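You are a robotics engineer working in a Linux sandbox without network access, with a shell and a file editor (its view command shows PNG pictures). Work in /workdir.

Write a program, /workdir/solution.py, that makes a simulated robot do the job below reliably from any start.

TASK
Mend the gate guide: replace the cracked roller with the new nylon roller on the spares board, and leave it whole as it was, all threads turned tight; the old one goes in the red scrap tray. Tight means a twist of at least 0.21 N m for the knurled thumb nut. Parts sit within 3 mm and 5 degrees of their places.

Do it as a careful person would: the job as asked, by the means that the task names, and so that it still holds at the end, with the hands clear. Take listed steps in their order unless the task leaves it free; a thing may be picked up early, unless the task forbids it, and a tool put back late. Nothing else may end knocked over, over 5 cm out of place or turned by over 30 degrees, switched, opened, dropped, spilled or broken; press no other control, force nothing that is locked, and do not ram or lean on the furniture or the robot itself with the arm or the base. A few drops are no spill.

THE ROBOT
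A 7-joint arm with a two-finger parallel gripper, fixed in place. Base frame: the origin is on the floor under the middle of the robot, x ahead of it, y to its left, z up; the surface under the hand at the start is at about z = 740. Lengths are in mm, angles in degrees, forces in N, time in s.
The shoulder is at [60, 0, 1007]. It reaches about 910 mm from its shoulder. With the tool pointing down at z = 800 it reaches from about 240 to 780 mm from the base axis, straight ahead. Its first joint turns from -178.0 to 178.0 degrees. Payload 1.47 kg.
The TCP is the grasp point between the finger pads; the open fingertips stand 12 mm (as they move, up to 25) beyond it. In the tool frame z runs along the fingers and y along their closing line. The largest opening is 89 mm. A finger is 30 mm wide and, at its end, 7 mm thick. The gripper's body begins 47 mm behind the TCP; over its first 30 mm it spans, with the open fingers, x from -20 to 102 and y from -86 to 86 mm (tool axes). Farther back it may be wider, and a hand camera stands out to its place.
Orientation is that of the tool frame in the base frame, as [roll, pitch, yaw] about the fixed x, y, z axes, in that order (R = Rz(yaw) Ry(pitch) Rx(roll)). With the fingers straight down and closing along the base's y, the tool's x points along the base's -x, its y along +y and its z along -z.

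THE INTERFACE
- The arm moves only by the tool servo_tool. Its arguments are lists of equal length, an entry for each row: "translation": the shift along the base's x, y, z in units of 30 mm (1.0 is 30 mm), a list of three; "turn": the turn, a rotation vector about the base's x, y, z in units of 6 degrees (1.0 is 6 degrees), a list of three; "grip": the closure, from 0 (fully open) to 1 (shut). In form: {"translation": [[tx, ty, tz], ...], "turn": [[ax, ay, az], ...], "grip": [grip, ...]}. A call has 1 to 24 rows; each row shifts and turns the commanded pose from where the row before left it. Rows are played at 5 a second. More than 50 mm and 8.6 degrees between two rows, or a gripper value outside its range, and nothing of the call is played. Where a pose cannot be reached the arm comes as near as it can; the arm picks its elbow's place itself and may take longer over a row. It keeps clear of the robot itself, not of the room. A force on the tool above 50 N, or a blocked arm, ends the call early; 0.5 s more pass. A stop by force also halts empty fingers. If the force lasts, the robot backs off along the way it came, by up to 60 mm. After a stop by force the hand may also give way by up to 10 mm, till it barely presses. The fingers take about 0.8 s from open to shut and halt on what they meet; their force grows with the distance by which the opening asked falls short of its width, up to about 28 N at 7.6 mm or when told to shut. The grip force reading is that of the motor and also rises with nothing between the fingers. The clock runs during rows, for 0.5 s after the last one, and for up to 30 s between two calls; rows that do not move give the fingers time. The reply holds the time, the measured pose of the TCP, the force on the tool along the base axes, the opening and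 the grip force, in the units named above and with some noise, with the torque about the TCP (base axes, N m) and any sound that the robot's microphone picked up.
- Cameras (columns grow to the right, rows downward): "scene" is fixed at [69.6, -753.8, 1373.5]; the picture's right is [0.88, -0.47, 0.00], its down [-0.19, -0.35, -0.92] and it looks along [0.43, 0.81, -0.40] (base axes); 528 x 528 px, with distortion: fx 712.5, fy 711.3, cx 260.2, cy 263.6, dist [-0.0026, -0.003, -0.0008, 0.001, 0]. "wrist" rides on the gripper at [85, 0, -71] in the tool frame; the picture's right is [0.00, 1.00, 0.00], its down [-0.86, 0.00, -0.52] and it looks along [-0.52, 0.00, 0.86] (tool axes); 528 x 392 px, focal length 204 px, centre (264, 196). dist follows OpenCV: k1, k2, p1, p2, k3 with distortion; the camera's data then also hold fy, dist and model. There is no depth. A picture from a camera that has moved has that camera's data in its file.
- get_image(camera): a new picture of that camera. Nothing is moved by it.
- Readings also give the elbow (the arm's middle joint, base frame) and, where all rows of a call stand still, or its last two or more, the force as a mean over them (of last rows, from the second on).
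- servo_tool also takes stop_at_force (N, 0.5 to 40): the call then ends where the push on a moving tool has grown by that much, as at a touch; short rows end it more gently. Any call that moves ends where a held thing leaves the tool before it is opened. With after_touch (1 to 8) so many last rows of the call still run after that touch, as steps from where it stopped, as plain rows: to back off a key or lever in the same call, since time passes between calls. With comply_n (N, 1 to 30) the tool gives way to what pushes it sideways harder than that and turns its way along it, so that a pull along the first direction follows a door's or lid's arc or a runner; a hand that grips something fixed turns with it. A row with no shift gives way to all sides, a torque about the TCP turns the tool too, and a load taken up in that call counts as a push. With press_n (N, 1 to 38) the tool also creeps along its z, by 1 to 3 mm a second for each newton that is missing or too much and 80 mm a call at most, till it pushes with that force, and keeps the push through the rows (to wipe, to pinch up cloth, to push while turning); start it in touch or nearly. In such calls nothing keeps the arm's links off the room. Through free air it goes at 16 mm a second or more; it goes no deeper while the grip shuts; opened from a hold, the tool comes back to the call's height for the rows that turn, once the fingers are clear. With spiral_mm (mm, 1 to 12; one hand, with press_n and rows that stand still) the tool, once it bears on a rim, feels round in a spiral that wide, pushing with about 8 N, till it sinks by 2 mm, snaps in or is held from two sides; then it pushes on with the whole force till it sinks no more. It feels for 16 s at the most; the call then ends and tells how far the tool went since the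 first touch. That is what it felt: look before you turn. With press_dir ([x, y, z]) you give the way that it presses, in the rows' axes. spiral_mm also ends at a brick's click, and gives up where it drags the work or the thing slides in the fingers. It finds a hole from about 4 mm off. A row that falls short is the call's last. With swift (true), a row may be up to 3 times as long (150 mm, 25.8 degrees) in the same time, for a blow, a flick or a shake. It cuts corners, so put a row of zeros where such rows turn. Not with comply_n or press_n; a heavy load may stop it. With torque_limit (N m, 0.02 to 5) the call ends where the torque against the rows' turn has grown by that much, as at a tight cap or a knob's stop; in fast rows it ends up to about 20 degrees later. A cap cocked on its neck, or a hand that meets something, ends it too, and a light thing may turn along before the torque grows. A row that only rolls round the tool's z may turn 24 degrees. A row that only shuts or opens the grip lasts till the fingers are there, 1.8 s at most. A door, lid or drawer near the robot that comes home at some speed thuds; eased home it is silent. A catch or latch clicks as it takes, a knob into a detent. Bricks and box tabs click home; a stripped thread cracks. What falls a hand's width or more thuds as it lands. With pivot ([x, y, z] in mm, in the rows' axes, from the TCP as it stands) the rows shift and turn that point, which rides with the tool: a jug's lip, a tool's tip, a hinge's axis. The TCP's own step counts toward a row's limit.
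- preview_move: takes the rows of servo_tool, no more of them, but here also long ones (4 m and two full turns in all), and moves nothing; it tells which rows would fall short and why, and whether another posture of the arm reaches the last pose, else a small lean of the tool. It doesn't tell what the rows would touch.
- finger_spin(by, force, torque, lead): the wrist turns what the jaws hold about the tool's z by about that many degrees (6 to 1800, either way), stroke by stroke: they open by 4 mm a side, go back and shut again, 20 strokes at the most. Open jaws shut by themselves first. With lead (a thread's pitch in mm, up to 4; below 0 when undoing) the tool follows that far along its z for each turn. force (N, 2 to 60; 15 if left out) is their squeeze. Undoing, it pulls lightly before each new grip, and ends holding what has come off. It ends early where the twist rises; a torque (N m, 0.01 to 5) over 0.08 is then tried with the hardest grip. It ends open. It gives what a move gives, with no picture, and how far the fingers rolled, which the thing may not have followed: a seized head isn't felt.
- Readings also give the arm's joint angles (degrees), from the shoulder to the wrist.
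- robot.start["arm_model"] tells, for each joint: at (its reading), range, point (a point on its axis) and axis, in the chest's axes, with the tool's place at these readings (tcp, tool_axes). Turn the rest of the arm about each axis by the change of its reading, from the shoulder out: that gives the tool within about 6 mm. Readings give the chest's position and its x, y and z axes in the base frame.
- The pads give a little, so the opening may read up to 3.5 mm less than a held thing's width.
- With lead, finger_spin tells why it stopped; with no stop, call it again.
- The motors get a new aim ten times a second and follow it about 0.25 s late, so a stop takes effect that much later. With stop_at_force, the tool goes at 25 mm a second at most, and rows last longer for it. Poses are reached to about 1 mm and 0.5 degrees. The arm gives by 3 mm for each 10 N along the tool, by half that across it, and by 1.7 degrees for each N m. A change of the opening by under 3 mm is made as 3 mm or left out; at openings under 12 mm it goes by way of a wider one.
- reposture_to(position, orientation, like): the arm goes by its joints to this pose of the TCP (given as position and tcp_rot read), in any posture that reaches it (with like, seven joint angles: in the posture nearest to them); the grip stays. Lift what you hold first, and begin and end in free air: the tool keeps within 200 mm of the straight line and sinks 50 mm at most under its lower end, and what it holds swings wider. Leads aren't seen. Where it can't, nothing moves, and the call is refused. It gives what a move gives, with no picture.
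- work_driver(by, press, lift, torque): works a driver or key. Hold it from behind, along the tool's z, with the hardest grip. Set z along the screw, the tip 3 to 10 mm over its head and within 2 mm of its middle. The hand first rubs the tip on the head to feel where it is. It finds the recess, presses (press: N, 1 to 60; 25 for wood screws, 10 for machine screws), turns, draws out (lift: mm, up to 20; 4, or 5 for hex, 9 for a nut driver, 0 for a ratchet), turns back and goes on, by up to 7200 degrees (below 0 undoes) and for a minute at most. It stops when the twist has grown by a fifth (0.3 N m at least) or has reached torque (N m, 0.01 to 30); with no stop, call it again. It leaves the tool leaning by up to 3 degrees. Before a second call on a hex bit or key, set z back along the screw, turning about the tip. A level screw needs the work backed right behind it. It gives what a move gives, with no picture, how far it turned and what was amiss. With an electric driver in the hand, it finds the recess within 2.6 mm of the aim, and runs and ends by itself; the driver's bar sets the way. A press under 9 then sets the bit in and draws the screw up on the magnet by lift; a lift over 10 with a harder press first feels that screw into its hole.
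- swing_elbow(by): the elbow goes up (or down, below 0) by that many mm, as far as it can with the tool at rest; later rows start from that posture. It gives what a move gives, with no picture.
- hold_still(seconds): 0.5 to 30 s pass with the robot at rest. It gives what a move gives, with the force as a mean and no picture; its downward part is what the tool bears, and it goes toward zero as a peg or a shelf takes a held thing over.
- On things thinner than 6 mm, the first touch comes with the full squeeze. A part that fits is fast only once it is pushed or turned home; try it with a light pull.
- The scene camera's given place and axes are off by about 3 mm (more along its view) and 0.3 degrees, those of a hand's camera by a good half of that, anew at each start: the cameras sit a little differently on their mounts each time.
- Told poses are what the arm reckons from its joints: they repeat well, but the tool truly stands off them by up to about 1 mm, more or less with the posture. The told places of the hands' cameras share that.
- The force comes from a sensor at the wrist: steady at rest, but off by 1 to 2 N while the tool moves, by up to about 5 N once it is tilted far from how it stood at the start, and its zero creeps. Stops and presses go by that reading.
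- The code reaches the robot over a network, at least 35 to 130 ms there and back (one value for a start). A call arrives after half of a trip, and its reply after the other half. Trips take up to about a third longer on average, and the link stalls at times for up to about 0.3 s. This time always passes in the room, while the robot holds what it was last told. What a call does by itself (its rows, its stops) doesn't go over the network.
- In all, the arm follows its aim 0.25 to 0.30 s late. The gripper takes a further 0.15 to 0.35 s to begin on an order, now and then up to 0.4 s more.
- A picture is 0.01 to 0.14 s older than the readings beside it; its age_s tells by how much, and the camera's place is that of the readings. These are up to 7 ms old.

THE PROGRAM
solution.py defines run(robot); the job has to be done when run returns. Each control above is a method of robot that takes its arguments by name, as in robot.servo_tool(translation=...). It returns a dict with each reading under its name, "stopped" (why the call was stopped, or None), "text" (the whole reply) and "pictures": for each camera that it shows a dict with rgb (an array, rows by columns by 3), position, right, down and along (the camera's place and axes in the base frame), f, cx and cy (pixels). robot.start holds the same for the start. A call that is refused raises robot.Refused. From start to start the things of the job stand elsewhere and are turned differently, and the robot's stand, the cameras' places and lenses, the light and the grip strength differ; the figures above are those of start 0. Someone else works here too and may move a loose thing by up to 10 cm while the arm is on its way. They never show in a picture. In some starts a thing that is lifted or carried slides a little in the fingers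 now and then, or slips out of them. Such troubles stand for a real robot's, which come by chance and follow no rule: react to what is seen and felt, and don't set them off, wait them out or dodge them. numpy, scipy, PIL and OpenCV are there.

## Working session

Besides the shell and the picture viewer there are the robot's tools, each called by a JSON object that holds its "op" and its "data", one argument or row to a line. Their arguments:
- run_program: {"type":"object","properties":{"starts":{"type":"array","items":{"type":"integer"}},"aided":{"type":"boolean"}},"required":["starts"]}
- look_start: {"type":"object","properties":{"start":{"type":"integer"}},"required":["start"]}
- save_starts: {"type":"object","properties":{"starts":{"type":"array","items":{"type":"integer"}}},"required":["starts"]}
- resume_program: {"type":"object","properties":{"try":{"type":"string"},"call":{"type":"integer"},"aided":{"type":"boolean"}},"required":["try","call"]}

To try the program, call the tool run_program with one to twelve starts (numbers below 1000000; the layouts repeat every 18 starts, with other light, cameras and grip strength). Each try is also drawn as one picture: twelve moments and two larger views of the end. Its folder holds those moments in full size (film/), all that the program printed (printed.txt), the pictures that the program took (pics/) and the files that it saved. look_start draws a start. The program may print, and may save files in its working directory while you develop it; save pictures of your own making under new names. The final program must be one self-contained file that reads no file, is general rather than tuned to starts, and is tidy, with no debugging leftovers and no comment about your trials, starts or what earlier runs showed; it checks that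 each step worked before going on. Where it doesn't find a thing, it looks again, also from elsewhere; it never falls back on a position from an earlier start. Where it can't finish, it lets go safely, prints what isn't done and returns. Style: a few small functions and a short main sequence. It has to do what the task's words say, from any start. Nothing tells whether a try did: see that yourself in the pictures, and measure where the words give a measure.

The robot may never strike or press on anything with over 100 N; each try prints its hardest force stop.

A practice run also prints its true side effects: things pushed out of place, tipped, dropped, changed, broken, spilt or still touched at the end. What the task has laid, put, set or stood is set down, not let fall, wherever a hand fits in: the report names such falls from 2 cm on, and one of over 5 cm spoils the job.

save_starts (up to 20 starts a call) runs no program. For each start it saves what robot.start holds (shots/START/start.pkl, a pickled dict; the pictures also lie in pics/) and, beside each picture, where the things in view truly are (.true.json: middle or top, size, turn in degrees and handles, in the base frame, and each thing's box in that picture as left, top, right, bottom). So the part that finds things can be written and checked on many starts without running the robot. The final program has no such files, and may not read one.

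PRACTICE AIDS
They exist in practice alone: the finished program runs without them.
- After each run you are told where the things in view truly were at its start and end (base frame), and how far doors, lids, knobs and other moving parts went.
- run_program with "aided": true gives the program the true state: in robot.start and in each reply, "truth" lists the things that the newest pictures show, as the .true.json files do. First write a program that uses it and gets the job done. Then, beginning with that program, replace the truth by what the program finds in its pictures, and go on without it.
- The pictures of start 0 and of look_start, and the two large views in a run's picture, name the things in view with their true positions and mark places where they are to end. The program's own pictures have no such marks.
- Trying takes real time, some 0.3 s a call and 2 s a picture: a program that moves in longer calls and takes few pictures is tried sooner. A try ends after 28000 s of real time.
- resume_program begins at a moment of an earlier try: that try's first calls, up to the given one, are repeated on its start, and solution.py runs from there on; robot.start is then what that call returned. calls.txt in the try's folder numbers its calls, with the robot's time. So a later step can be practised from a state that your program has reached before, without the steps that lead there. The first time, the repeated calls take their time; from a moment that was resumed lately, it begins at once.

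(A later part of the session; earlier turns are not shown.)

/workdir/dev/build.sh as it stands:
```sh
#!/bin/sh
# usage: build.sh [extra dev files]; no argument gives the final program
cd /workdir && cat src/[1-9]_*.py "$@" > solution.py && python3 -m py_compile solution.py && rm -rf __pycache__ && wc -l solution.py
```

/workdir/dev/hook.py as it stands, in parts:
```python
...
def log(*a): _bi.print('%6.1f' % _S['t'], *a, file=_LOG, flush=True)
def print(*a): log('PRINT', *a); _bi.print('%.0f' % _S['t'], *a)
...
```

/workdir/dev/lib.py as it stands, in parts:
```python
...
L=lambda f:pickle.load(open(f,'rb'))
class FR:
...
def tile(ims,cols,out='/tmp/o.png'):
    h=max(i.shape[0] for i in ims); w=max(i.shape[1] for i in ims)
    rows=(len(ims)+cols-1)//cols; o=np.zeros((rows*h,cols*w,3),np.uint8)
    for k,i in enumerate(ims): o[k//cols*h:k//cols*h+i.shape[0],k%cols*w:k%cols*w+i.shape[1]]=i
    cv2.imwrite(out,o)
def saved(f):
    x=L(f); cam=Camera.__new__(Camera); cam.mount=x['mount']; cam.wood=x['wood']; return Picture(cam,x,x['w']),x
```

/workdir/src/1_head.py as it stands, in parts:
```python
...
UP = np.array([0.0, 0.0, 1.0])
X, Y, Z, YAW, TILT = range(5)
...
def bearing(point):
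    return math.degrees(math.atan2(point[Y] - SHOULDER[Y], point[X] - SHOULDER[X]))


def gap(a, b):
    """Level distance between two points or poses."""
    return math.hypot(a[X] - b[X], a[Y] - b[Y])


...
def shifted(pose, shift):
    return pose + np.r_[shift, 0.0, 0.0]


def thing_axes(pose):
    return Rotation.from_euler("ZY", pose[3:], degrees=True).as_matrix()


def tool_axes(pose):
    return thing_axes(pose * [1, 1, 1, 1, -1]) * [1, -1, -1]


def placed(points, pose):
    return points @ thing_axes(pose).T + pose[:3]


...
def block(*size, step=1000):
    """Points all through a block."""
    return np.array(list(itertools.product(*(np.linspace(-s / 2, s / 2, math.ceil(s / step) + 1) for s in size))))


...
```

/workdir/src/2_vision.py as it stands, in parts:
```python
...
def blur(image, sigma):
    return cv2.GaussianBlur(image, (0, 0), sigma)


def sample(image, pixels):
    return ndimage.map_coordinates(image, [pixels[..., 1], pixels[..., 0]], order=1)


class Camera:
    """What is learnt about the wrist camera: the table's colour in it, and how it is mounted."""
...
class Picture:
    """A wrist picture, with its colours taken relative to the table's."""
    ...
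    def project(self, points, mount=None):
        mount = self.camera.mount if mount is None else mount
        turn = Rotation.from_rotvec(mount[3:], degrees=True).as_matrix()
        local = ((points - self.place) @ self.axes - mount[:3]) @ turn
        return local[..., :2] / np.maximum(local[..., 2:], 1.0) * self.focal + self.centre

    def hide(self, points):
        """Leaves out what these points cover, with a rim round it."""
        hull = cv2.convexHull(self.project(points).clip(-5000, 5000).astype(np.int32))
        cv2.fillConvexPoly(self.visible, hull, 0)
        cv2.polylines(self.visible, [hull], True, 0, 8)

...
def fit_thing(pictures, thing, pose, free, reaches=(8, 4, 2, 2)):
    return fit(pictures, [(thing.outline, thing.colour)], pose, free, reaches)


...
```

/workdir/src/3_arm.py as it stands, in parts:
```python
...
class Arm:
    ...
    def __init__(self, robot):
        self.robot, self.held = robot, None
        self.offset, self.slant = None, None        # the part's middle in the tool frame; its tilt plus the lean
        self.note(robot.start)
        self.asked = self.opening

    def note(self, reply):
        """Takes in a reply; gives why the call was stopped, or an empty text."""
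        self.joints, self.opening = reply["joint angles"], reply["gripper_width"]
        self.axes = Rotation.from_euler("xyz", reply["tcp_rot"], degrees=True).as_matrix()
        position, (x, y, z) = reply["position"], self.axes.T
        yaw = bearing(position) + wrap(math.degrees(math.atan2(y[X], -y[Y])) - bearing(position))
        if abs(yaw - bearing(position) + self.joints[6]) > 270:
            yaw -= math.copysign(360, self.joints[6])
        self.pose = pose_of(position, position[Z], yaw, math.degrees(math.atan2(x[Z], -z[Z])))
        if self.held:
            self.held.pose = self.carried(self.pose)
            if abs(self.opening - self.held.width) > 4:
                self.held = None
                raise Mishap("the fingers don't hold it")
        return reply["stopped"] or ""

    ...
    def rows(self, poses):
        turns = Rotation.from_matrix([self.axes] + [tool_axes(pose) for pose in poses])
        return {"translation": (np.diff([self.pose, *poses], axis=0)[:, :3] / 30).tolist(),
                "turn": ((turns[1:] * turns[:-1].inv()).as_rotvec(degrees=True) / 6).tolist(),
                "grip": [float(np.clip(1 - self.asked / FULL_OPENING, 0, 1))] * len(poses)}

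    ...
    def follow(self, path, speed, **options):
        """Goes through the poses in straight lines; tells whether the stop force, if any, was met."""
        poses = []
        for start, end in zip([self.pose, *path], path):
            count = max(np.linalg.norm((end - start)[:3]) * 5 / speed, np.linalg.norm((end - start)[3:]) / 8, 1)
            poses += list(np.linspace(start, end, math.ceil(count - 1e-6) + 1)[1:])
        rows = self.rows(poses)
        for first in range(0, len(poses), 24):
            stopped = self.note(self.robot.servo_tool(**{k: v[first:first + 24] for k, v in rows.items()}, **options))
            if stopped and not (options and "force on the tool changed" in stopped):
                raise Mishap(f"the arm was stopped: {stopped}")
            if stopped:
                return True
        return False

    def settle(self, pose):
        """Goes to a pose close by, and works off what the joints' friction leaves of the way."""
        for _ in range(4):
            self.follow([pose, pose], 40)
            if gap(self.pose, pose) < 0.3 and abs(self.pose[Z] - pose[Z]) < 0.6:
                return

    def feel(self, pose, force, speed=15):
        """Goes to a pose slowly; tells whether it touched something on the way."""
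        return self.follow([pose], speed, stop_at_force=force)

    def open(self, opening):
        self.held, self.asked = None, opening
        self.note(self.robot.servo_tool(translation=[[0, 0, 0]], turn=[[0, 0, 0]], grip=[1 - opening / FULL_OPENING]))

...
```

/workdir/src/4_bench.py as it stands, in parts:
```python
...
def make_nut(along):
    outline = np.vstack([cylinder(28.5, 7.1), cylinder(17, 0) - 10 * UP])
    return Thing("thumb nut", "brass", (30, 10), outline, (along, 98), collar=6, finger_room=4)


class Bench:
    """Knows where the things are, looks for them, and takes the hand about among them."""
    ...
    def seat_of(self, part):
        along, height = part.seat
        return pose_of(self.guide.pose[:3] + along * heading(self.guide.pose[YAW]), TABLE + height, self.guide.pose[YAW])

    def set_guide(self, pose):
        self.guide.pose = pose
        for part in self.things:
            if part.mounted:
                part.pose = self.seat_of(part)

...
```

View /tmp/o.png

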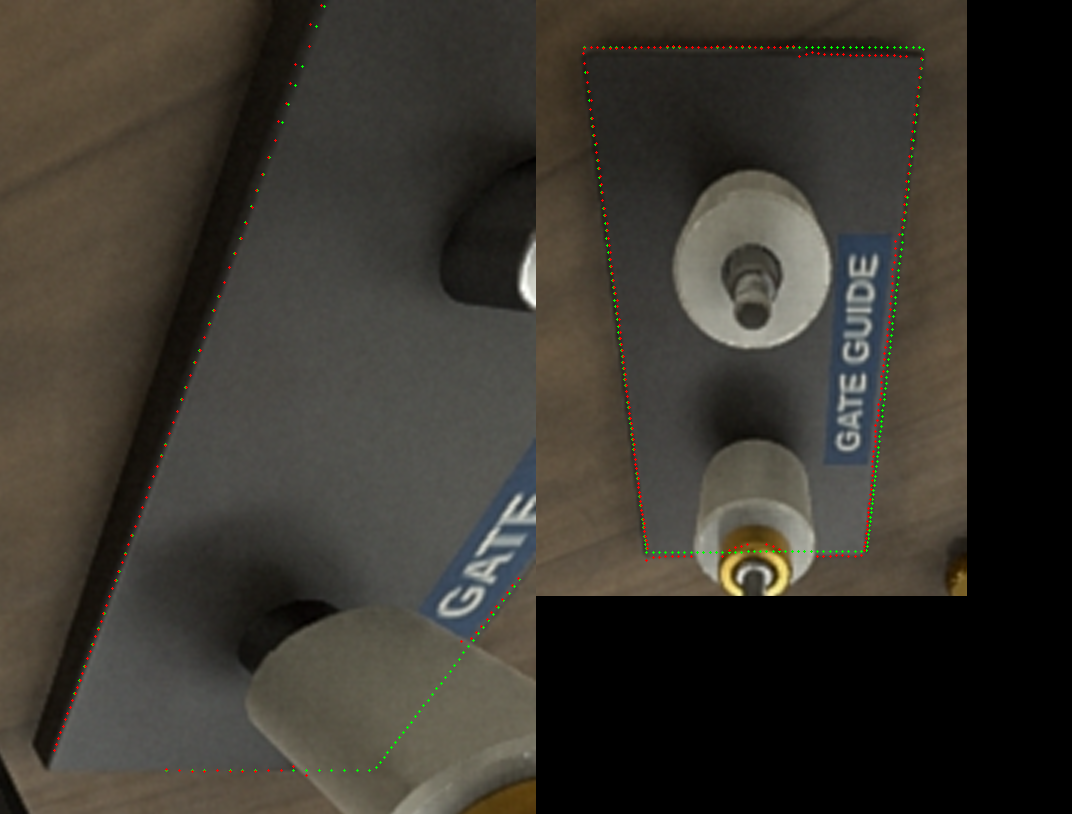

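```bash
cd /workdir && cat > dev/t3.py <<'E'
exec(open('/workdir/dev/lib.py').read())
def detail(x,s):
    l=np.log(x['rgb'].astype(float).mean(axis=2)+10)
    return blur(l,s)-blur(l,4*s)
for run,n0 in (('008_start5',5),('008_start0',0)):
    b=Bench(FR(n0)); ref=None
    for f in sorted(glob.glob(f'/workdir/runs/{run}/p*.pkl')):
        pic,x=saved(f)
        if x['tag']!='look_at_guide': continue
        g=[t for t in x['things'] if t[0]=='guide'][0][1]
        T=[t for t in x['truth'] if 'base' in t['name']][0]
        e,q=fit_thing([pic],b.guide,g,(X,Y,YAW),(10,5,2,2))
        if ref is None:
            b.set_guide(g)
            for t in b.things:
                if t.mounted: pic.hide(placed(t.body,t.pose))
            pts=block(196,106,0,step=1.5)+6*UP
            pts=pts[sample(pic.visible,pic.project(placed(pts,g)))>0.9]
            ref=[sample(detail(x,s),pic.project(placed(pts,g))) for s in (2.5,1)]; print(len(pts))
        t0=time.time(); p=e.copy()
        for s,r in zip((2.5,1),ref):
            d=detail(x,s)
            def m(v): return sample(d,pic.project(placed(pts,p+(v[0],v[1],0,v[2],0))))-r
            v=least_squares(m,np.zeros(3),loss='cauchy',f_scale=0.05,max_nfev=12).x; p=p+(v[0],v[1],0,v[2],0)
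        c=np.corrcoef(m(np.zeros(3))+r,r)[0,1]
        R=thing_axes(p)
        b.set_guide(p); out=[]
        for part in (*b.nuts,b.bridge,b.new,b.old,b.spacer):
            seat=b.seat_of(part)
            if n0==0 and part not in (*b.nuts,b.bridge):
                pass
            pose,qq=max((fit_thing([pic],part,shifted(seat,rise*UP),(Z,),(4,2,2)) for rise in (0,4,8)),key=lambda r:r[1])
            out.append('%5.1f/%.2f'%(pose[Z]-seat[Z],qq) if qq>0.3 else '    -     ')
        print(f[-7:-4],p[[0,1,3]],'edge-track',(e-p)[:3]@R,'corr %.2f'%c,'truth-track',np.array(T['centre'][:2])-p[:2],*out,'%.2f'%(time.time()-t0))
E
python3 dev/t3.py
```

```text
4928
006 [ 188.24 -487.5  -116.  ] edge-track [ 0.3  -0.66  0.  ] corr 1.00 truth-track [1.76 1.5 ]     -          -          -          -          -          -      0.12
011 [ 188.27 -487.37 -116.06] edge-track [ 0.48 -0.31  0.  ] corr 0.96 truth-track [1.73 1.37]  -0.6/0.89  -1.1/0.50  -2.8/0.65     -          -          -      0.19
012 [ 188.42 -487.36 -116.03] edge-track [ 0.4  -0.15  0.  ] corr 0.96 truth-track [1.58 1.36]   3.0/0.87  -1.0/0.45  -3.1/0.67     -          -          -      0.23
013 [ 188.29 -487.66 -116.08] edge-track [ 1.   -0.53  0.  ] corr 0.92 truth-track [1.71 1.66]   6.4/0.92  -0.8/0.49  -2.3/0.65     -          -          -      0.32
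014 [ 188.08 -487.86 -116.16] edge-track [ 1.32 -0.38  0.  ] corr 0.93 truth-track [1.92 1.86]   8.3/0.88  -0.4/0.49  -2.9/0.59     -          -          -      0.33
015 [ 188.04 -487.29 -115.69] edge-track [ 0.26 -0.3   0.  ] corr 0.95 truth-track [1.96 1.29]   7.7/0.90  -1.0/0.47  -2.5/0.63     -          -          -      0.24
016 [ 187.79 -486.85 -114.93] edge-track [ 0.35 -0.27  0.  ] corr 0.95 truth-track [2.21 0.85]   7.2/0.91  -0.8/0.47  -3.1/0.63     -          -          -      0.19
017 [ 187.81 -486.81 -114.95] edge-track [ 0.66 -0.36  0.  ] corr 0.94 truth-track [1.19 0.81]     -       -1.3/0.48  -3.7/0.78     -          -          -      0.21
018 [ 187.58 -487.2  -115.06] edge-track [ 0.23 -0.51  0.  ] corr 0.95 truth-track [1.42 1.2 ]     -        2.6/0.45  -3.3/0.77     -          -          -      0.24
019 [ 187.36 -487.12 -114.95] edge-track [ 0.31 -0.34  0.  ] corr 0.95 truth-track [1.64 2.12]     -        6.4/0.48  -3.2/0.76     -          -          -      0.21
020 [ 187.74 -486.48 -114.77] edge-track [ 0.39 -0.41  0.  ] corr 0.94 truth-track [1.26 1.48]     -          -       -3.4/0.85     -          -          -      0.20
021 [ 187.82 -486.32 -114.78] edge-track [ 0.53 -0.34  0.  ] corr 0.94 truth-track [1.18 1.32] -10.1/0.31     -          -          -        0.3/0.64   2.8/0.80 0.19
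023 [ 187.75 -486.3  -114.65] edge-track [ 0.39 -0.51  0.  ] corr 0.95 truth-track [1.25 1.3 ]     -          -          -          -        0.4/0.74     -      0.25
029 [ 187.71 -486.42 -114.73] edge-track [ 0.45 -0.32  0.  ] corr 0.94 truth-track [1.29 1.42]     -          -          -          -          -          -      0.21
033 [ 187.78 -486.43 -114.85] edge-track [ 0.06 -0.6   0.  ] corr 0.92 truth-track [1.22 1.43]     -          -          -          -          -          -      0.32
035 [ 187.58 -486.44 -114.87] edge-track [ 1.91 -0.52  0.  ] corr 0.92 truth-track [1.42 1.44]     -          -          -        0.8/0.88     -          -      0.40
4953
006 [609.68 249.15 -60.1 ] edge-track [-0.14 -0.04  0.  ] corr 1.00 truth-track [0.32 0.85]     -          -          -          -          -          -      0.15
011 [609.62 249.26 -60.  ] edge-track [ 0.02 -0.14  0.  ] corr 0.93 truth-track [0.38 0.74]  -0.8/0.81  -0.2/0.90  -0.8/0.59     -          -          -      0.26
012 [609.57 249.03 -60.07] edge-track [ 0.04 -0.07  0.  ] corr 0.93 truth-track [0.43 0.97]   2.7/0.82  -0.2/0.92  -0.9/0.58     -          -          -      0.27
013 [609.36 248.77 -60.02] edge-track [ 0.08 -0.11  0.  ] corr 0.91 truth-track [0.64 1.23]   6.1/0.82  -0.3/0.85  -0.1/0.56     -          -          -      0.22
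014 [609.29 248.8  -60.16] edge-track [-0.03 -0.06  0.  ] corr 0.93 truth-track [0.71 1.2 ]     -       -0.2/0.91  -0.1/0.64     -          -          -      0.20
015 [608.89 248.81 -59.94] edge-track [-0.11 -0.2   0.  ] corr 0.92 truth-track [0.11 1.19]     -        3.0/0.94  -0.7/0.69     -          -          -      0.31
016 [608.92 248.53 -59.9 ] edge-track [-0.07 -0.1   0.  ] corr 0.92 truth-track [0.08 1.47]     -        6.8/0.95  -0.3/0.67     -          -          -      0.29
017 [608.63 248.65 -59.87] edge-track [-0.   -0.13  0.  ] corr 0.92 truth-track [0.37 1.35]     -          -       -0.1/0.89     -          -          -      0.26
018 [608.75 248.93 -59.83] edge-track [-0.06 -0.15  0.  ] corr 0.88 truth-track [0.25 1.07] -11.9/0.34     -          -          -       -0.6/0.64   0.0/0.67 0.24
020 [608.48 248.78 -59.74] edge-track [-0.12 -0.13  0.  ] corr 0.88 truth-track [0.52 1.22]     -          -          -          -        0.1/0.70     -      0.22
029 [608.69 248.84 -59.85] edge-track [-0.11 -0.34  0.  ] corr 0.89 truth-track [0.31 1.16]     -          -          -          -          -          -      0.23
031 [608.84 248.53 -59.81] edge-track [-0.23 -0.35  0.  ] corr 0.88 truth-track [0.16 1.47]     -          -          -        0.3/0.81     -          -      0.36
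034 [608.39 248.41 -59.9 ] edge-track [-0.07 -0.46  0.  ] corr 0.88 truth-track [0.61 1.59]     -          -          -        0.8/0.81     -          -      0.22
038 [608.79 248.53 -59.83] edge-track [-0.16 -0.32  0.  ] corr 0.87 truth-track [0.21 1.47]     -          -          -        0.0/0.82     -          -      0.23
045 [608.72 248.6  -59.93] edge-track [-0.27 -0.12  0.  ] corr 0.88 truth-track [0.28 1.4 ]     -          -          -        0.8/0.77   8.1/0.34     -      0.28
047 [608.75 248.48 -59.93] edge-track [-0.05 -0.15  0.  ] corr 0.89 truth-track [0.25 1.52]     -          -          -        1.4/0.86   7.5/0.30  -0.4/0.84 0.33
050 [608.84 248.39 -59.96] edge-track [-0.22 -0.2   0.  ] corr 0.88 truth-track [0.16 1.61]     -          -          -        1.2/0.82     -       -0.1/0.85 0.33
052 [608.53 248.64 -59.77] edge-track [-0.17 -0.21  0.  ] corr 0.92 truth-track [0.47 1.36]     -          -       -0.8/0.86   2.6/0.40     -          -      0.26
064 [608.2  248.65 -59.76] edge-track [ 0.   -0.08  0.  ] corr 0.90 truth-track [0.8  1.35]     -          -       -0.5/0.84   3.5/0.35     -          -      0.29
066 [608.41 248.56 -59.77] edge-track [-0.03 -0.16  0.  ] corr 0.90 truth-track [0.59 0.44]   3.3/0.86     -       -0.4/0.72  -3.7/0.31     -          -      0.32
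067 [607.99 248.02 -60.14] edge-track [ 0.02 -0.03  0.  ] corr 0.91 truth-track [0.01 0.98]   0.1/0.87     -       -0.5/0.78  -7.5/0.33     -          -      0.30
068 [607.67 247.56 -60.24] edge-track [ 0.01 -0.08  0.  ] corr 0.91 truth-track [0.33 0.44]  -1.0/0.82     -       -0.8/0.76  -6.7/0.36     -          -      0.31
071 [607.73 247.72 -60.33] edge-track [ 0.05 -0.12  0.  ] corr 0.91 truth-track [0.27 0.28]  -1.0/0.88     -       -0.4/0.77  -7.2/0.32     -          -      0.30
073 [607.35 247.1  -60.15] edge-track [ 0.02 -0.2   0.  ] corr 0.91 truth-track [0.65 0.9 ]  -0.8/0.85   3.7/0.91  -0.1/0.56  -6.3/0.31     -          -      0.32
074 [606.59 246.79 -59.87] edge-track [-0.04 -0.21  0.  ] corr 0.91 truth-track [0.41 1.21]  -1.1/0.87   0.5/0.83  -2.1/0.56     -          -          -      0.24
075 [606.22 246.5  -59.62] edge-track [-0.1  -0.05  0.  ] corr 0.92 truth-track [-0.22  1.5 ]  -0.8/0.86  -0.4/0.90  -1.0/0.58     -          -          -      0.24
```

```bash
cd /workdir && awk '$1>236 && $1<500' runs/008_start5/log.txt | grep -v '      hyp\|fit \|   pic' | cut -c1-250
```

```text
 237.9      #66 servo_ 4  [168.1, -528.5, 883.9] [-179.8, -0.1, -116.2] F [0.3, 0.2, -0.3] Mz -0.01 w 48.1 j [-31, 13, 29]  
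 239.0      #67 servo_ 2  [168.9, -528.9, 883.9] [179.7, -0.1, -115.7] F [0.3, 0.2, -0.3] Mz -0.01 w 48.1 j [-31, 13, 29]  
 240.1      #68 servo_ 2  [167.6, -528.6, 884.1] [-179.8, 0.4, -116.2] F [0.2, 0.0, -0.3] Mz -0.01 w 48.1 j [-31, 14, 28]  
 241.1      #69 servo_ 2  [168.7, -529.1, 884.0] [-179.8, -0.1, -116.2] F [0.4, 0.3, -0.1] Mz -0.01 w 48.1 j [-31, 13, 29]  
 242.2      #70 servo_ 2  [168.9, -529.1, 883.9] [179.7, -0.1, -115.7] F [0.2, 0.5, -0.1] Mz -0.01 w 48.1 j [-31, 13, 29]  
 243.9      #71 servo_ 5 5 [167.7, -528.4, 863.7] [-179.8, -0.1, -115.7] F [0.2, 0.2, 0.1] Mz -0.01 w 48.1 j [-31, 14, 27]  
 245.0      #72 servo_ 2  [168.9, -528.7, 863.6] [179.7, -0.1, -116.2] F [0.2, 0.2, -0.3] Mz 0.0 w 48.1 j [-31, 14, 28]  
 246.0      #73 servo_ 2  [167.9, -528.6, 863.8] [-179.7, 0.4, -116.2] F [0.1, 0.0, -0.3] Mz -0.02 w 48.1 j [-31, 15, 28]  
 247.1      #74 servo_ 2  [169.1, -528.8, 863.8] [179.7, -0.1, -115.7] F [0.5, 0.3, -0.2] Mz -0.01 w 48.1 j [-31, 14, 28]  
 248.2      #75 servo_ 2  [167.5, -529.3, 863.9] [-179.7, -0.1, -116.2] F [0.2, 0.4, -0.3] Mz -0.01 w 48.1 j [-31, 15, 28]  
 324.2      #76 finger 0  [168.9, -526.8, 865.4] [179.8, -0.2, -28.6] F [0.2, 0.1, -0.4] Mz -0.01 w 45.1 j [-23, 10, -57] -588.0 it turns too hard, or the strokes slip, at about 0.44 N m
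 324.2 > rise_of  thumb nut[ 168.38 -528.8   846.01 -115.98    0.  ]
 325.3      #77 servo_ 1  [168.9, -526.2, 884.3] [179.7, -0.2, -28.6] F [0.1, 0.4, -0.2] Mz -0.01 w 45.1 j [-23, 9, -56]  
 328.4      #78 servo_ 12  [187.8, -488.9, 895.4] [-179.6, -0.2, -116.0] F [0.2, 0.1, -0.6] Mz -0.02 w 88.4 j [-35, 10, 34]  
 329.5 < rise_of thumb nut[ 168.02 -529.28  838.   -116.17    0.  ] = 10.26 TRUTH [170.0, -526.0, 842.0] 102.0 0 cpu 0.3
 331.2      #81 servo_ 4  [168.3, -529.8, 885.9] [179.9, 0.3, -116.0] F [0.2, 0.3, -0.3] Mz -0.01 w 48.5 j [-35, 15, 27]  
 332.2      #82 servo_ 2  [167.2, -529.0, 886.2] [179.9, -0.2, -116.4] F [0.4, 0.2, -0.5] Mz -0.01 w 48.5 j [-35, 14, 28]  
 333.3      #83 servo_ 2  [168.1, -529.5, 885.9] [179.9, -0.2, -116.4] F [0.3, 0.1, -0.3] Mz -0.02 w 48.5 j [-35, 14, 28]  
 334.8      #84 servo_ 4 5 [168.4, -528.5, 865.3] [-179.7, 0.3, -116.0] F [0.4, 0.0, -0.3] Mz -0.01 w 48.5 j [-34, 16, 26]  
 335.9      #85 servo_ 2  [167.7, -529.6, 866.5] [179.9, 0.3, -116.0] F [0.4, -0.1, -0.2] Mz -0.01 w 48.5 j [-34, 16, 26]  
 336.9      #86 servo_ 2  [168.0, -529.2, 865.3] [179.8, -0.2, -116.0] F [0.4, 0.0, -0.3] Mz -0.01 w 48.5 j [-34, 16, 27]  
 338.0      #87 servo_ 2  [168.1, -529.1, 866.3] [-179.7, -0.2, -116.5] F [0.4, -0.3, -0.2] Mz -0.01 w 48.5 j [-34, 16, 27]  
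 373.2      #88 finger 0  [169.2, -526.7, 868.4] [179.7, -0.1, 50.1] F [0.3, 0.3, -0.3] Mz -0.01 w 44.8 j [-11, 5, -132] -330.0 it turns too hard, or the strokes slip, at about 0.45 N m
 373.2 > rise_of  thumb nut[ 168.02 -529.28  848.26 -116.17    0.  ]
 374.7      #89 servo_ 1  [169.2, -525.9, 886.4] [179.6, -0.1, 50.1] F [0.2, 0.2, -0.5] Mz -0.01 w 44.8 j [-11, 5, -132]  
 379.7      #90 servo_ 22  [187.8, -489.6, 895.1] [-179.4, -0.2, -116.2] F [0.4, 0.5, -0.3] Mz -0.02 w 88.8 j [-33, 9, 34]  
 380.9 < rise_of thumb nut[ 168.82 -527.94  838.   -115.76    0.  ] = 7.47 TRUTH [170.0, -526.0, 842.0] 103.0 0 cpu 0.7
 383.1      #93 servo_ 4  [169.1, -528.0, 883.5] [179.9, -0.1, -115.6] F [0.1, 0.5, -0.2] Mz -0.01 w 48.1 j [-32, 13, 28]  
 384.2      #94 servo_ 2  [168.5, -527.6, 883.6] [180.0, 0.1, -115.8] F [0.0, 0.0, -0.3] Mz -0.02 w 48.1 j [-32, 13, 28]  
 385.3      #95 servo_ 2  [169.3, -527.7, 883.4] [180.0, 0.2, -115.8] F [0.0, 0.0, -0.2] Mz -0.01 w 48.1 j [-32, 14, 28]  
 386.4      #96 servo_ 2  [169.0, -528.7, 883.4] [179.9, 0.2, -115.8] F [0.3, 0.0, -0.4] Mz -0.02 w 48.1 j [-32, 14, 28]  
 387.4      #97 servo_ 2  [168.4, -527.1, 883.6] [179.9, -0.3, -115.8] F [0.3, 0.1, -0.1] Mz -0.02 w 48.1 j [-32, 13, 28]  
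 389.1      #98 servo_ 5 5 [169.0, -528.4, 863.4] [-179.8, -0.1, -115.7] F [0.6, 0.4, -0.3] Mz -0.02 w 48.1 j [-31, 15, 27]  
 390.2      #99 servo_ 2  [168.8, -528.2, 863.4] [-179.9, -0.1, -115.8] F [0.1, 0.2, -0.2] Mz -0.01 w 48.1 j [-32, 15, 27]  
 455.0      #100 finger 0  [170.5, -525.3, 866.2] [-180.0, -0.1, 56.9] F [0.1, 0.5, -0.2] Mz -0.02 w 45.1 j [-10, 4, -138] -510.0 it turns too hard, or the strokes slip, at about 0.44 N m
 455.0 > rise_of  thumb nut[ 168.82 -527.94  845.47 -115.76    0.  ]
 456.6      #101 servo_ 1  [170.0, -525.3, 883.5] [-180.0, 0.0, 56.9] F [0.0, 0.2, -0.3] Mz -0.03 w 45.1 j [-10, 4, -138]  
 461.9      #102 servo_ 23  [188.4, -488.2, 895.6] [179.7, -0.1, -116.0] F [-0.1, -0.1, -0.2] Mz -0.02 w 88.4 j [-32, 8, 35]  
 463.0 < rise_of thumb nut[ 169.03 -527.81  838.   -115.1     0.  ] = 7.24 TRUTH [171.0, -526.0, 842.0] 103.0 0 cpu 0.9
 464.8      #105 servo_ 4  [169.5, -527.7, 882.7] [-179.8, 0.1, -114.8] F [0.2, 0.3, -0.4] Mz -0.01 w 48.5 j [-32, 13, 27]  
 465.9      #106 servo_ 2  [168.3, -527.3, 882.9] [-179.8, 0.0, -115.3] F [0.2, 0.3, -0.3] Mz -0.02 w 48.5 j [-32, 13, 28]  
 466.9      #107 servo_ 2  [168.8, -528.7, 882.8] [179.7, 0.0, -115.3] F [0.1, 0.3, -0.6] Mz -0.02 w 48.5 j [-32, 13, 28]  
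 468.0      #108 servo_ 2  [169.4, -527.8, 882.9] [-179.8, 0.0, -114.8] F [0.4, 0.3, -0.4] Mz -0.02 w 48.5 j [-32, 13, 27]  
 469.3      #109 servo_ 2  [169.4, -528.0, 882.8] [179.7, 0.0, -115.2] F [0.5, 0.0, -0.3] Mz -0.03 w 48.5 j [-32, 13, 28]  
 470.8      #110 servo_ 4 5 [169.1, -527.8, 862.5] [-179.8, 0.0, -115.3] F [0.1, 0.0, -0.2] Mz -0.02 w 48.5 j [-31, 15, 27]  
 471.8      #111 servo_ 2  [169.1, -527.8, 862.5] [-179.8, 0.0, -114.8] F [0.1, 0.3, -0.1] Mz -0.02 w 48.5 j [-31, 15, 26]  
 481.9      #112 finger 0  [170.3, -526.3, 868.3] [-180.0, 0.2, 75.1] F [0.5, 0.5, -0.8] Mz -0.03 w 30.0 j [-4, 2, -154] -190.0 it has come off its thread and is still held
 481.9 < unscrew thumb nut[ 170.3 -526.3  847.  -115.1    0. ] = None TRUTH [171.0, -527.0, 849.0] -124.0 0 cpu 4.5
 482.8      #113 servo_ 1  [170.7, -526.1, 872.1] [-180.0, 0.2, 75.1] F [0.0, 0.1, -0.9] Mz -0.03 w 30.0 j [-4, 2, -154]  
 482.8 < free_spot = [ 140.24 -343.5   772.3  -106.85   -0.2 ] cpu 0.0
 482.8 > set_down  [ 140.24 -343.5   772.3  -106.85   -0.2 ]
 484.7      #115 servo_ 2  [170.6, -526.1, 881.1] [-180.0, 0.2, 75.1] F [-0.1, 0.5, -0.9] Mz -0.02 w 30.0 j [-4, 1, -154]  
 490.1      #116 servo_ 24  [142.3, -352.6, 794.2] [-179.8, 0.3, -98.7] F [0.0, 0.0, -0.7] Mz -0.02 w 30.0 j [-19, 0, 22]  
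 491.2      #117 servo_ 2  [140.4, -344.5, 794.6] [-179.9, 0.4, -106.5] F [0.2, 0.3, -0.9] Mz -0.03 w 30.0 j [-19, -1, 30]  
 494.2      #118 servo_ 11 2.5 [140.1, -343.4, 767.0] [-180.0, -0.1, -107.0] F [-0.2, -0.2, 0.0] Mz -0.02 w 30.0 j [-18, 3, 28]  stopped in row 11: the force on the tool changed by as much as was asked; the commanded po
 495.4      #119 servo_ 1  [140.1, -343.4, 767.0] [-180.0, -0.1, -107.0] F [-0.2, 0.1, -0.1] Mz -0.03 w 45.5 j [-18, 2, 28]  
 495.4 < set_down [ 140.24 -343.5   772.3  -106.85   -0.2 ] = None  cpu 0.6
 495.4 < lay_aside thumb nut[ 140.07 -343.51  751.   -107.     -0.3 ] = None TRUTH [141.0, -342.0, 748.0] 54.0 0 cpu 5.2
 495.4 > lay_aside  thumb nut[ 207.21 -446.3   838.   -115.1     0.  ]
 495.4 > unscrew  thumb nut[ 207.21 -446.3   838.   -115.1     0.  ]
 495.4 > rise_of  thumb nut[ 207.21 -446.3   838.   -115.1     0.  ]
 496.8      #120 servo_ 2  [139.9, -343.4, 790.1] [-180.0, -0.1, -107.0] F [-0.1, -0.3, -0.4] Mz -0.03 w 45.5 j [-19, -1, 31]  
 499.5      #121 servo_ 10  [188.5, -487.1, 895.4] [179.7, 0.3, -115.1] F [0.2, 0.6, -0.1] Mz -0.02 w 88.8 j [-19, 5, 37]  
```

```bash
cd /workdir && cat > dev/e7.py <<'E'
def run(robot):
    np.set_printoptions(precision=2, suppress=True, linewidth=220)
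    b=Bench(robot); arm=b.arm; rng=np.random.default_rng(0)
    def raw(t,turn=(0,0,0),n=2):
        arm.note(robot.servo_tool(translation=[list(np.array(t)/30)]+[[0,0,0]]*(n-1),turn=[list(np.array(turn)/6)]+[[0,0,0]]*(n-1),grip=[0]*n))
    f=open('e7.txt','w')
    goal=arm.pose.copy(); goal[Z]=1050
    arm.follow([goal],100)
    for k in range(3):
        raw((0,0,0)); print('zero',arm.pose-goal,arm.joints,file=f)
    for d in (0.3,0.3,0.3,-0.3,-0.3,-0.3,1,1,-1,-1):
        raw((d,0,0)); print('x',d,arm.pose-goal,arm.joints,file=f)
    for d in (0.3,0.3,0.3,-0.3,-0.3,-0.3,1,1,-1,-1):
        raw((0,d,0)); print('y',d,arm.pose-goal,arm.joints,file=f)
    for mode in ('full','trans','half'):
        for k in range(6):
            g=goal+np.r_[rng.uniform(-60,60,2),0,rng.uniform(-60,60),0]
            arm.follow([g+(0,0,15,0,0),g],150); out=[gap(arm.pose,g)]
            for i in range(5):
                if mode=='full': arm.follow([g,g],40)
                else: raw((g-arm.pose)[:3]*(1 if mode=='trans' else 0.5))
                out.append(gap(arm.pose,g))
            print(mode,np.array(out),arm.pose-g,file=f)
E
dev/build.sh dev/e7.py
```

```text
959 solution.py
```

{"op": "run_program", "data": {
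  "starts": [0],
  "aided": true
}}

```text
start 0: the program ran to its end; ended at 160 s after 132 calls; force stops 0; side effects: none; picture: runs/009_start0/film.png
truly, at the start (base frame, mm): gate guide base middle [610.0, 250.0, 789.0], turned -60.0 degrees; nylon roller middle [587.0, 289.0, 786.0], turned -60.0 degrees; roller spacer middle [587.0, 289.0, 812.0], turned -60.0 degrees; nylon roller middle [633.0, 547.0, 775.0], turned -29.0 degrees; roller spacer middle [632.0, 211.0, 812.0], turned -60.0 degrees; guide bridge middle [610.0, 250.0, 823.0], turned -60.0 degrees; knurled thumb nut middle [587.0, 289.0, 835.0], turned -60.0 degrees; knurled thumb nut middle [632.0, 211.0, 835.0], turned -60.0 degrees; cracked roller middle [632.0, 211.0, 786.0], turned -60.0 degrees; guide scrap top [664.0, 22.0, 744.0], turned -82.0 degrees; red scrap tray middle [664.0, 22.0, 757.0], turned -82.0 degrees
truly, at the end (base frame, mm): gate guide base middle [610.0, 250.0, 789.0], turned -60.0 degrees; nylon roller middle [587.0, 289.0, 786.0], turned -60.0 degrees; roller spacer middle [587.0, 289.0, 812.0], turned -60.0 degrees; nylon roller middle [633.0, 547.0, 775.0], turned -29.0 degrees; roller spacer middle [632.0, 211.0, 812.0], turned -60.0 degrees; guide bridge middle [610.0, 250.0, 823.0], turned -60.0 degrees; knurled thumb nut middle [587.0, 289.0, 835.0], turned -60.0 degrees; knurled thumb nut middle [632.0, 211.0, 835.0], turned -60.0 degrees; cracked roller middle [632.0, 211.0, 786.0], turned -60.0 degrees; guide scrap top [664.0, 22.0, 744.0], turned -82.0 degrees; red scrap tray middle [664.0, 22.0, 757.0], turned -82.0 degrees
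```

```bash
cd /workdir && cat runs/009_start0/e7.txt
```

```text
zero [-0.1 -0.1  0.3 -0.   0. ] [-40.5, -15.9, 23.3, 118.2, 6.4, 76.5, 160.5]
zero [-0.1 -0.1  0.2 -0.   0. ] [-40.5, -15.8, 23.3, 118.2, 6.4, 76.5, 160.5]
zero [-0.1 -0.1  0.2 -0.   0. ] [-40.5, -15.8, 23.3, 118.2, 6.4, 76.5, 160.5]
x 0.3 [-0.1 -0.1  0.2 -0.   0. ] [-40.5, -15.8, 23.3, 118.2, 6.4, 76.5, 160.5]
x 0.3 [ 0.9 -0.6  0.3  0.   0. ] [-40.5, -15.6, 23.3, 118.0, 6.3, 76.5, 160.5]
x 0.3 [ 0.8 -0.5  0.2  0.   0. ] [-40.5, -15.6, 23.3, 118.0, 6.3, 76.5, 160.5]
x -0.3 [ 0.8 -0.5  0.2  0.   0. ] [-40.5, -15.6, 23.3, 118.0, 6.3, 76.5, 160.5]
x -0.3 [ 0.8 -0.5  0.2  0.   0. ] [-40.5, -15.6, 23.3, 118.0, 6.3, 76.5, 160.5]
x -0.3 [-0.3 -0.1  0.4  0.   0. ] [-40.5, -15.9, 23.3, 118.2, 6.4, 76.5, 160.5]
x 1 [ 0.9 -0.6  0.2  0.   0. ] [-40.5, -15.6, 23.3, 118.0, 6.3, 76.5, 160.5]
x 1 [ 2.2 -0.1  0.3  0.   0. ] [-40.5, -15.4, 23.4, 117.8, 6.2, 76.5, 160.7]
x -1 [1.2 0.3 0.2 0.  0. ] [-40.4, -15.6, 23.4, 118.0, 6.3, 76.5, 160.7]
x -1 [-0.3 -0.3  0.1 -0.1 -0. ] [-40.4, -15.9, 23.3, 118.2, 6.4, 76.5, 160.5]
y 0.3 [-0.2 -0.3  0.2  0.   0. ] [-40.4, -15.8, 23.3, 118.2, 6.4, 76.5, 160.5]
y 0.3 [0.2 0.5 0.3 0.  0. ] [-40.4, -15.8, 23.3, 118.2, 6.4, 76.5, 160.6]
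y 0.3 [0.1 0.5 0.3 0.  0. ] [-40.4, -15.8, 23.3, 118.2, 6.4, 76.5, 160.6]
y -0.3 [0.1 0.4 0.2 0.  0. ] [-40.4, -15.8, 23.3, 118.2, 6.4, 76.5, 160.6]
y -0.3 [0.1 0.5 0.2 0.  0. ] [-40.4, -15.8, 23.3, 118.2, 6.4, 76.5, 160.6]
y -0.3 [-0.4 -0.3  0.  -0.1 -0. ] [-40.4, -15.9, 23.2, 118.2, 6.4, 76.5, 160.5]
y 1 [0.2 0.7 0.3 0.  0. ] [-40.4, -15.8, 23.3, 118.2, 6.4, 76.5, 160.6]
y 1 [-0.2  1.9  0.2  0.   0. ] [-40.3, -16.0, 23.4, 118.3, 6.4, 76.5, 160.7]
y -1 [ 0.   0.5  0.1 -0.1 -0. ] [-40.4, -15.8, 23.3, 118.2, 6.4, 76.5, 160.6]
y -1 [-0.4 -0.3  0.1 -0.1 -0. ] [-40.4, -15.9, 23.2, 118.3, 6.4, 76.5, 160.5]
full [0.46 0.85 0.81 0.24 0.27 0.27] [ 0.26 -0.07  0.5  -0.02 -0.1 ]
full [0.48 0.82 0.65 0.59 0.23 1.01] [-0.08  1.01  0.    0.17  0.2 ]
full [0.51 1.09 0.61 0.61 0.91 0.31] [ 0.2  -0.24 -0.2  -0.24  0.1 ]
full [0.7  0.7  0.82 0.72 1.13 1.13] [-1.01 -0.5  -0.1  -0.03  0.3 ]
full [0.75 0.25 0.29 0.38 0.94 0.47] [ 0.01  0.47  0.3  -0.06  0.1 ]
full [0.68 1.02 0.61 0.53 0.28 0.14] [-0.08  0.12  0.3  -0.07  0.4 ]
trans [0.66 0.53 0.71 0.46 0.38 0.96] [ 0.93 -0.22 -0.7   0.4  -0.2 ]
trans [0.9  0.69 1.   0.57 0.69 0.75] [-0.41  0.63 -0.3  -0.26 -0.  ]
trans [0.98 1.   0.6  0.67 0.5  0.43] [ 0.35 -0.24  1.2   0.03  0.1 ]
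trans [0.45 0.2  0.33 0.9  0.26 0.98] [ 0.3   0.93 -0.3   0.04 -0.2 ]
trans [0.45 0.27 1.03 0.66 0.52 0.74] [ 0.39  0.63 -0.3  -0.11 -0.  ]
trans [0.68 0.49 0.7  0.68 0.48 1.12] [ 1.02  0.46 -0.6  -0.13  0.1 ]
half [0.24 0.45 0.45 0.54 0.47 0.89] [-0.3  -0.84 -1.    0.11 -0.  ]
half [0.55 0.49 0.23 0.23 0.23 0.23] [ 0.06  0.22 -0.2   0.08 -0.1 ]
half [0.22 0.22 0.22 0.42 0.42 0.87] [ 0.58 -0.65  0.4  -0.09  0.  ]
half [0.95 0.64 0.49 1.06 0.47 0.69] [-0.43  0.54 -0.5   0.02  0.1 ]
half [0.48 0.36 0.44 1.03 0.73 0.68] [-0.28 -0.62  0.5   0.15 -0.  ]
half [0.62 0.48 0.49 0.81 0.7  0.7 ] [ 0.18 -0.68  0.4  -0.23 -0.  ]
```

```bash
cd /workdir && grep -rh 'commanded pos' runs/00[2-4]*/ --include=*.txt | sed 's/.*stopped in row/stopped in row/' | cut -c1-260 | sort | uniq | head -3; python3 - <<'E'
import re
s=open('/workdir/src/3_arm.py').read()
s=s.replace('''        self.note(robot.start)
        self.asked = self.opening

    def note(self, reply):
        """Takes in a reply; gives why the call was stopped, or an empty text."""
''','''        self.note(robot.start, True)
        self.asked = self.opening

    def note(self, reply, new_aim=False):
        """Takes in a reply; gives why the call was stopped, or an empty text."""
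''')
s=s.replace('''math.degrees(math.atan2(x[Z], -z[Z])))
''','''math.degrees(math.atan2(x[Z], -z[Z])))
        if new_aim or reply.get("stopped") or np.linalg.norm((self.pose - self.aim)[:3]) > 3:
            self.aim, self.aim_axes = self.pose, self.axes
''')
s=s.replace('''        turns = Rotation.from_matrix([self.axes] + [tool_axes(pose) for pose in poses])
        return {"translation": (np.diff([self.pose, *poses], axis=0)''','''        turns = Rotation.from_matrix([self.aim_axes] + [tool_axes(pose) for pose in poses])
        return {"translation": (np.diff([self.aim, *poses], axis=0)''')
s=s.replace('''        rows = self.rows(poses)
        for first in range(0, len(poses), 24):
            stopped = self.note(self.robot.servo_tool(**{k: v[first:first + 24] for k, v in rows.items()}, **options))
''','''        for first in range(0, len(poses), 24):
            rows, last = self.rows(poses[first:first + 24]), poses[first:first + 24][-1]
            self.aim, self.aim_axes = last, tool_axes(last)
            stopped = self.note(self.robot.servo_tool(**rows, **options))
''')
open('/workdir/src/3_arm.py','w').write(s)
E
cat > dev/e7.py <<'E'
def run(robot):
    np.set_printoptions(precision=2, suppress=True, linewidth=220)
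    b=Bench(robot); arm=b.arm; rng=np.random.default_rng(0)
    f=open('e7.txt','w')
    goal=arm.pose.copy(); goal[Z]=800; goal[X]-=50; goal[YAW]=bearing(goal)
    arm.follow([goal],100)
    for k in range(8):
        out=[]
        for j in range(3):
            g=goal+np.r_[rng.uniform(-40,40,2),0,rng.uniform(-60,60),0]
            arm.follow([g+(0,0,15,0,0),g],150); out.append((arm.pose-g)[:3])
        arm.follow([g-(0,0,30,0,0)],150)
        t=arm.feel(g-(0,0,60,0,0),4)
        print(*out,'touch',t,(arm.pose-g)[:3],file=f)
        if k==0: print(robot.hold_still(seconds=0.5)['text'],file=f)
        arm.follow([g],100)
    r=robot.servo_tool(translation=[[0,0,-1]]*3,turn=[[0,0,0]]*3,grip=[0]*3,stop_at_force=4); print(r['stopped'],file=f)
E
dev/build.sh dev/e7.py
```

```text
stopped in row 10: the force on the tool changed by as much as was asked; the commanded pose now lies on the row's line, as far along as the tool got
stopped in row 12: the force on the tool changed by as much as was asked; the commanded pose now lies on the row's line, as far along as the tool got
stopped in row 15: the force on the tool changed by as much as was asked; the commanded pose now lies on the row's line, as far along as the tool got
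956 solution.py
```

{"op": "run_program", "data": {
  "starts": [0],
  "aided": true
}}

```text
start 0: the program ran to its end; ended at 96 s after 51 calls; force stops 0; side effects: none; picture: runs/010_start0/film.png
truly, at the start (base frame, mm): gate guide base middle [610.0, 250.0, 789.0], turned -60.0 degrees; nylon roller middle [587.0, 289.0, 786.0], turned -60.0 degrees; roller spacer middle [587.0, 289.0, 812.0], turned -60.0 degrees; nylon roller middle [633.0, 547.0, 775.0], turned -29.0 degrees; roller spacer middle [632.0, 211.0, 812.0], turned -60.0 degrees; guide bridge middle [610.0, 250.0, 823.0], turned -60.0 degrees; knurled thumb nut middle [587.0, 289.0, 835.0], turned -60.0 degrees; knurled thumb nut middle [632.0, 211.0, 835.0], turned -60.0 degrees; cracked roller middle [632.0, 211.0, 786.0], turned -60.0 degrees; guide scrap top [664.0, 22.0, 744.0], turned -82.0 degrees; red scrap tray middle [664.0, 22.0, 757.0], turned -82.0 degrees
truly, at the end (base frame, mm): gate guide base middle [610.0, 250.0, 789.0], turned -60.0 degrees; nylon roller middle [633.0, 547.0, 775.0], turned -29.0 degrees; roller spacer middle [632.0, 211.0, 812.0], turned -60.0 degrees; guide bridge middle [610.0, 250.0, 823.0], turned -60.0 degrees; knurled thumb nut middle [587.0, 289.0, 835.0], turned -60.0 degrees; knurled thumb nut middle [632.0, 211.0, 835.0], turned -60.0 degrees; cracked roller middle [632.0, 211.0, 786.0], turned -60.0 degrees; guide scrap top [664.0, 22.0, 744.0], turned -82.0 degrees; red scrap tray middle [664.0, 22.0, 757.0], turned -82.0 degrees
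```

```bash
cd /workdir && cat runs/010_start0/e7.txt | cut -c1-400
```

```text
[-0.56 -0.38 -0.5 ] [-0.12 -0.46  0.1 ] [-0.43 -0.16 -0.5 ] touch True [ -0.33  -0.86 -47.5 ]
time: 16.7
position: [411.8, -78.9, 752.5]
tcp_rot: [-180.0, 0.1, -10.5]
wrist_force: [0.0, 0.1, 0.2]
mean force: [-0.09, -0.03, 0.23]
moment: [-0.03, 0.02, 0.01]
gripper_width: 89.0
finger_force: 0.4
joint angles: [-15.3, 7.3, 2.5, 151.6, -0.9, 21.2, -1.5]
elbow: [146.8, -21.0, 1291.2]
chest position: [0.2, -0.0, 1007.1]
chest axes: [[1.0, 0.0, 0.0], [0.0, 1.0, 0.0], [0.0, 0.0, 1.0]]
[-0.31  0.53 -0.5 ] [ 0.21  0.81 -0.3 ] [ 0.15  1.25 -0.5 ] touch True [  0.55   0.55 -47.5 ]
[ 0.52  0.49 -0.4 ] [-0.64 -0.25 -0.9 ] [-0.73 -0.19 -0.9 ] touch True [  0.17  -0.09 -47.6 ]
[ 0.13  0.26 -0.4 ] [-0.58 -0.41 -0.3 ] [-0.12  0.57  0.4 ] touch True [  0.18   0.47 -47.6 ]
[-0.57 -0.36 -0.1 ] [-0.42 -0.62  0.1 ] [-0.54 -0.53 -0.4 ] touch True [ -0.34  -1.23 -47.4 ]
[ 0.18  0.33 -1.1 ] [-0.22  0.49 -0.8 ] [-0.75  0.38 -0.7 ] touch True [ -0.75   0.88 -47.5 ]
[ 0.31 -0.52 -0.4 ] [ 0.49  0.15 -0.2 ] [-0.66  0.02 -0.5 ] touch True [  0.74  -0.48 -47.7 ]
[-0.33  0.5   0.1 ] [-0.66  0.33 -0.3 ] [-0.64  0.17 -0.3 ] touch True [ -1.54   0.57 -47.6 ]
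stopped in row 2: the force on the tool changed by as much as was asked; the commanded pose now lies on the row's line, as far along as the tool got
```

```bash
cd /workdir && python3 - <<'E'
s=open('/workdir/src/3_arm.py').read()
s=s.replace('self.note(robot.start, True)','self.note(robot.start)').replace('def note(self, reply, new_aim=False):','def note(self, reply):')
s=s.replace('''        if new_aim or reply.get("stopped") or np.linalg.norm((self.pose - self.aim)[:3]) > 3:
            self.aim, self.aim_axes = self.pose, self.axes
''','')
s=s.replace('[self.aim_axes] +','[self.axes] +').replace('[self.aim, *poses]','[self.pose, *poses]')
s=s.replace('''        for first in range(0, len(poses), 24):
            rows, last = self.rows(poses[first:first + 24]), poses[first:first + 24][-1]
            self.aim, self.aim_axes = last, tool_axes(last)
            stopped = self.note(self.robot.servo_tool(**rows, **options))
''','''        rows = self.rows(poses)
        for first in range(0, len(poses), 24):
            stopped = self.note(self.robot.servo_tool(**{k: v[first:first + 24] for k, v in rows.items()}, **options))
''')
s=s.replace('''        for _ in range(4):
            self.follow([pose, pose], 40)
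            if gap(self.pose, pose) < 0.3 and abs(self.pose[Z] - pose[Z]) < 0.6:
                return
''','''        for near in np.arange(0.4, 0.8, 0.05):
            if gap(self.pose, pose) < near and np.abs(self.pose - pose).max() < 1:
                return
            self.follow([pose, pose], 40)
''')
open('/workdir/src/3_arm.py','w').write(s)
E
grep -n 'aim' src/3_arm.py; grep -n 'find thumb nut\|pic .* examine\|pic .* pick_up' runs/008_start0/log.txt | tail -32 | cut -c1-170; ls runs/006_start16 runs/005_start8
```

```text
377: 760.4    pic 36 examine call 274
379: 763.5    pic 37 examine call 277
392: 772.5    pic 39 pick_up call 284
410: 789.9    pic 40 examine call 297
412: 793.0    pic 41 examine call 300
423: 797.7    pic 42 pick_up call 304
442: 818.0    pic 43 examine call 319
444: 821.2    pic 44 examine call 322
456: 830.8    pic 46 pick_up call 329
488: 861.9    pic 48 examine call 350
490: 865.0    pic 49 examine call 353
501: 874.0    pic 51 pick_up call 360
533: 902.7    pic 53 examine call 381
535: 905.9    pic 54 examine call 384
559: 905.9 < find thumb nut[482.06 184.42 752.11   0.   180.  ] = None TRUTH [482.0, 185.0, 748.0] -157.0 0 cpu 1.0
563: 910.5    pic 55 pick_up call 388
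581: 932.1    pic 56 examine call 402
583: 935.2    pic 57 examine call 405
608: 935.2 < find thumb nut[476.52 181.91 757.15 267.92  90.  ] = None TRUTH [476.0, 186.0, 755.0] -5.0 90 cpu 1.1
612: 941.5    pic 58 pick_up call 409
632: 966.7    pic 59 examine call 425
634: 969.9    pic 60 examine call 428
660: 969.9 < find thumb nut[483.79 186.58 753.54   0.   180.  ] = None TRUTH [484.0, 187.0, 748.0] 102.0 0 cpu 1.0
665: 974.7    pic 61 pick_up call 433
684: 996.8    pic 62 examine call 448
686:1000.0    pic 63 examine call 451
714:1000.0 < find thumb nut[487.11 203.51 752.05   0.     0.  ] = None TRUTH [487.0, 204.0, 748.0] 110.0 0 cpu 1.4
728:1016.7    pic 65 pick_up call 465
801:1237.9    pic 69 examine call 515
803:1241.1    pic 70 examine call 518
828:1241.1 < find thumb nut[433.18 248.52 750.14   0.     0.  ] = None TRUTH [433.0, 249.0, 748.0] -66.0 0 cpu 1.5
835:1251.2    pic 72 pick_up call 525
runs/005_start8:
calls.txt
film
film.png
log.txt
p000_over.pkl
p001_cal.pkl
p002_cal.pkl
p003_cal.pkl
p004_cal.pkl
p005_cal.pkl
p006_cal.pkl
p007_pre.pkl
p008_pre.pkl
p009_grip.pkl
p010_lift.pkl
p011_up.pkl
p012_carried.pkl
p013_parked.pkl
p014_grip.pkl
p015_lift.pkl
p016_up.pkl
p017_carried.pkl
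p018_back.pkl
p019_parked.pkl
p020_grip.pkl
p021_lift.pkl
p022_up.pkl
p023_carried.pkl
p024_back.pkl
p025_parked.pkl
p026_grip.pkl
p027_lift.pkl
p028_up.pkl
p029_carried.pkl
p030_back.pkl
p031_parked.pkl
pics
printed.txt
solution.py

runs/006_start16:
calls.txt
film
film.png
log.txt
p000_g.pkl
p001_spin.pkl
p002_spin.pkl
p003_spin.pkl
p004_over_nut.pkl
p005_g.pkl
p006_spin.pkl
p007_spin.pkl
p008_spin.pkl
p009_spin.pkl
p010_over_nut.pkl
p011_g.pkl
p012_over_bridge.pkl
p013_g.pkl
p014_over_spacer.pkl
p015_g.pkl
p016_g.pkl
p017_find.pkl
p018_grip_spa.pkl
p019_g.pkl
p020_find.pkl
p021_grip_bri.pkl
p022_held_bridge.pkl
p023_g.pkl
p024_find.pkl
p025_grip_nut.pkl
p026_seat.pkl
p027_seat.pkl
p028_spin.pkl
p029_g.pkl
p030_find.pkl
p031_grip_nut.pkl
p032_seat.pkl
p033_seat.pkl
p034_spin.pkl
p035_end.pkl
pics
printed.txt
solution.py
```

```bash
cd /workdir && cat > /tmp/v.py <<'E'
exec(open('/workdir/dev/lib.py').read())
ims=[]; nut=make_nut(45)
def crop(pic,x,c,S=7,h=22):
    u,v=pic.project(np.array(c,float)); u,v=int(u),int(v)
    im=np.pad(x['rgb'],((50,50),(50,50),(0,0)))[v+50-h:v+50+h,u+50-h:u+50+h]
    return cv2.resize(im,None,fx=S,fy=S,interpolation=cv2.INTER_CUBIC)[:,:,::-1].copy()
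for n,c in ((53,(482,185,748)),(54,(482,185,748)),(55,(482,185,748)),(56,(476,186,755)),(57,(476,186,755)),(58,(476,186,755))):
    pic,x=saved('/workdir/runs/008_start0/p%03d.pkl'%n); ims.append(crop(pic,x,c,6,28))
for n in (24,25,30):
    x=L(glob.glob('/workdir/runs/006_start16/p%03d*.pkl'%n)[0]); cam=Camera(FR(16).start); pic=Picture(cam,x,89)
    T=[t for t in x['truth'] if 'nut' in t['name'] and t['centre'][2]<770]; print(n,[(t['centre'],t['tilt']) for t in T])
    t=max(T,key=lambda t:t['tilt']); ims.append(crop(pic,x,t['centre'],6,28))
tile(ims,3)
E
python3 /tmp/v.py
```

```text
24 [([247.0, 283.0, 748.0], 180), ([431.0, 203.0, 748.0], 0)]
25 [([247.0, 283.0, 748.0], 180), ([431.0, 203.0, 748.0], 0)]
30 [([247.0, 283.0, 748.0], 180)]
```

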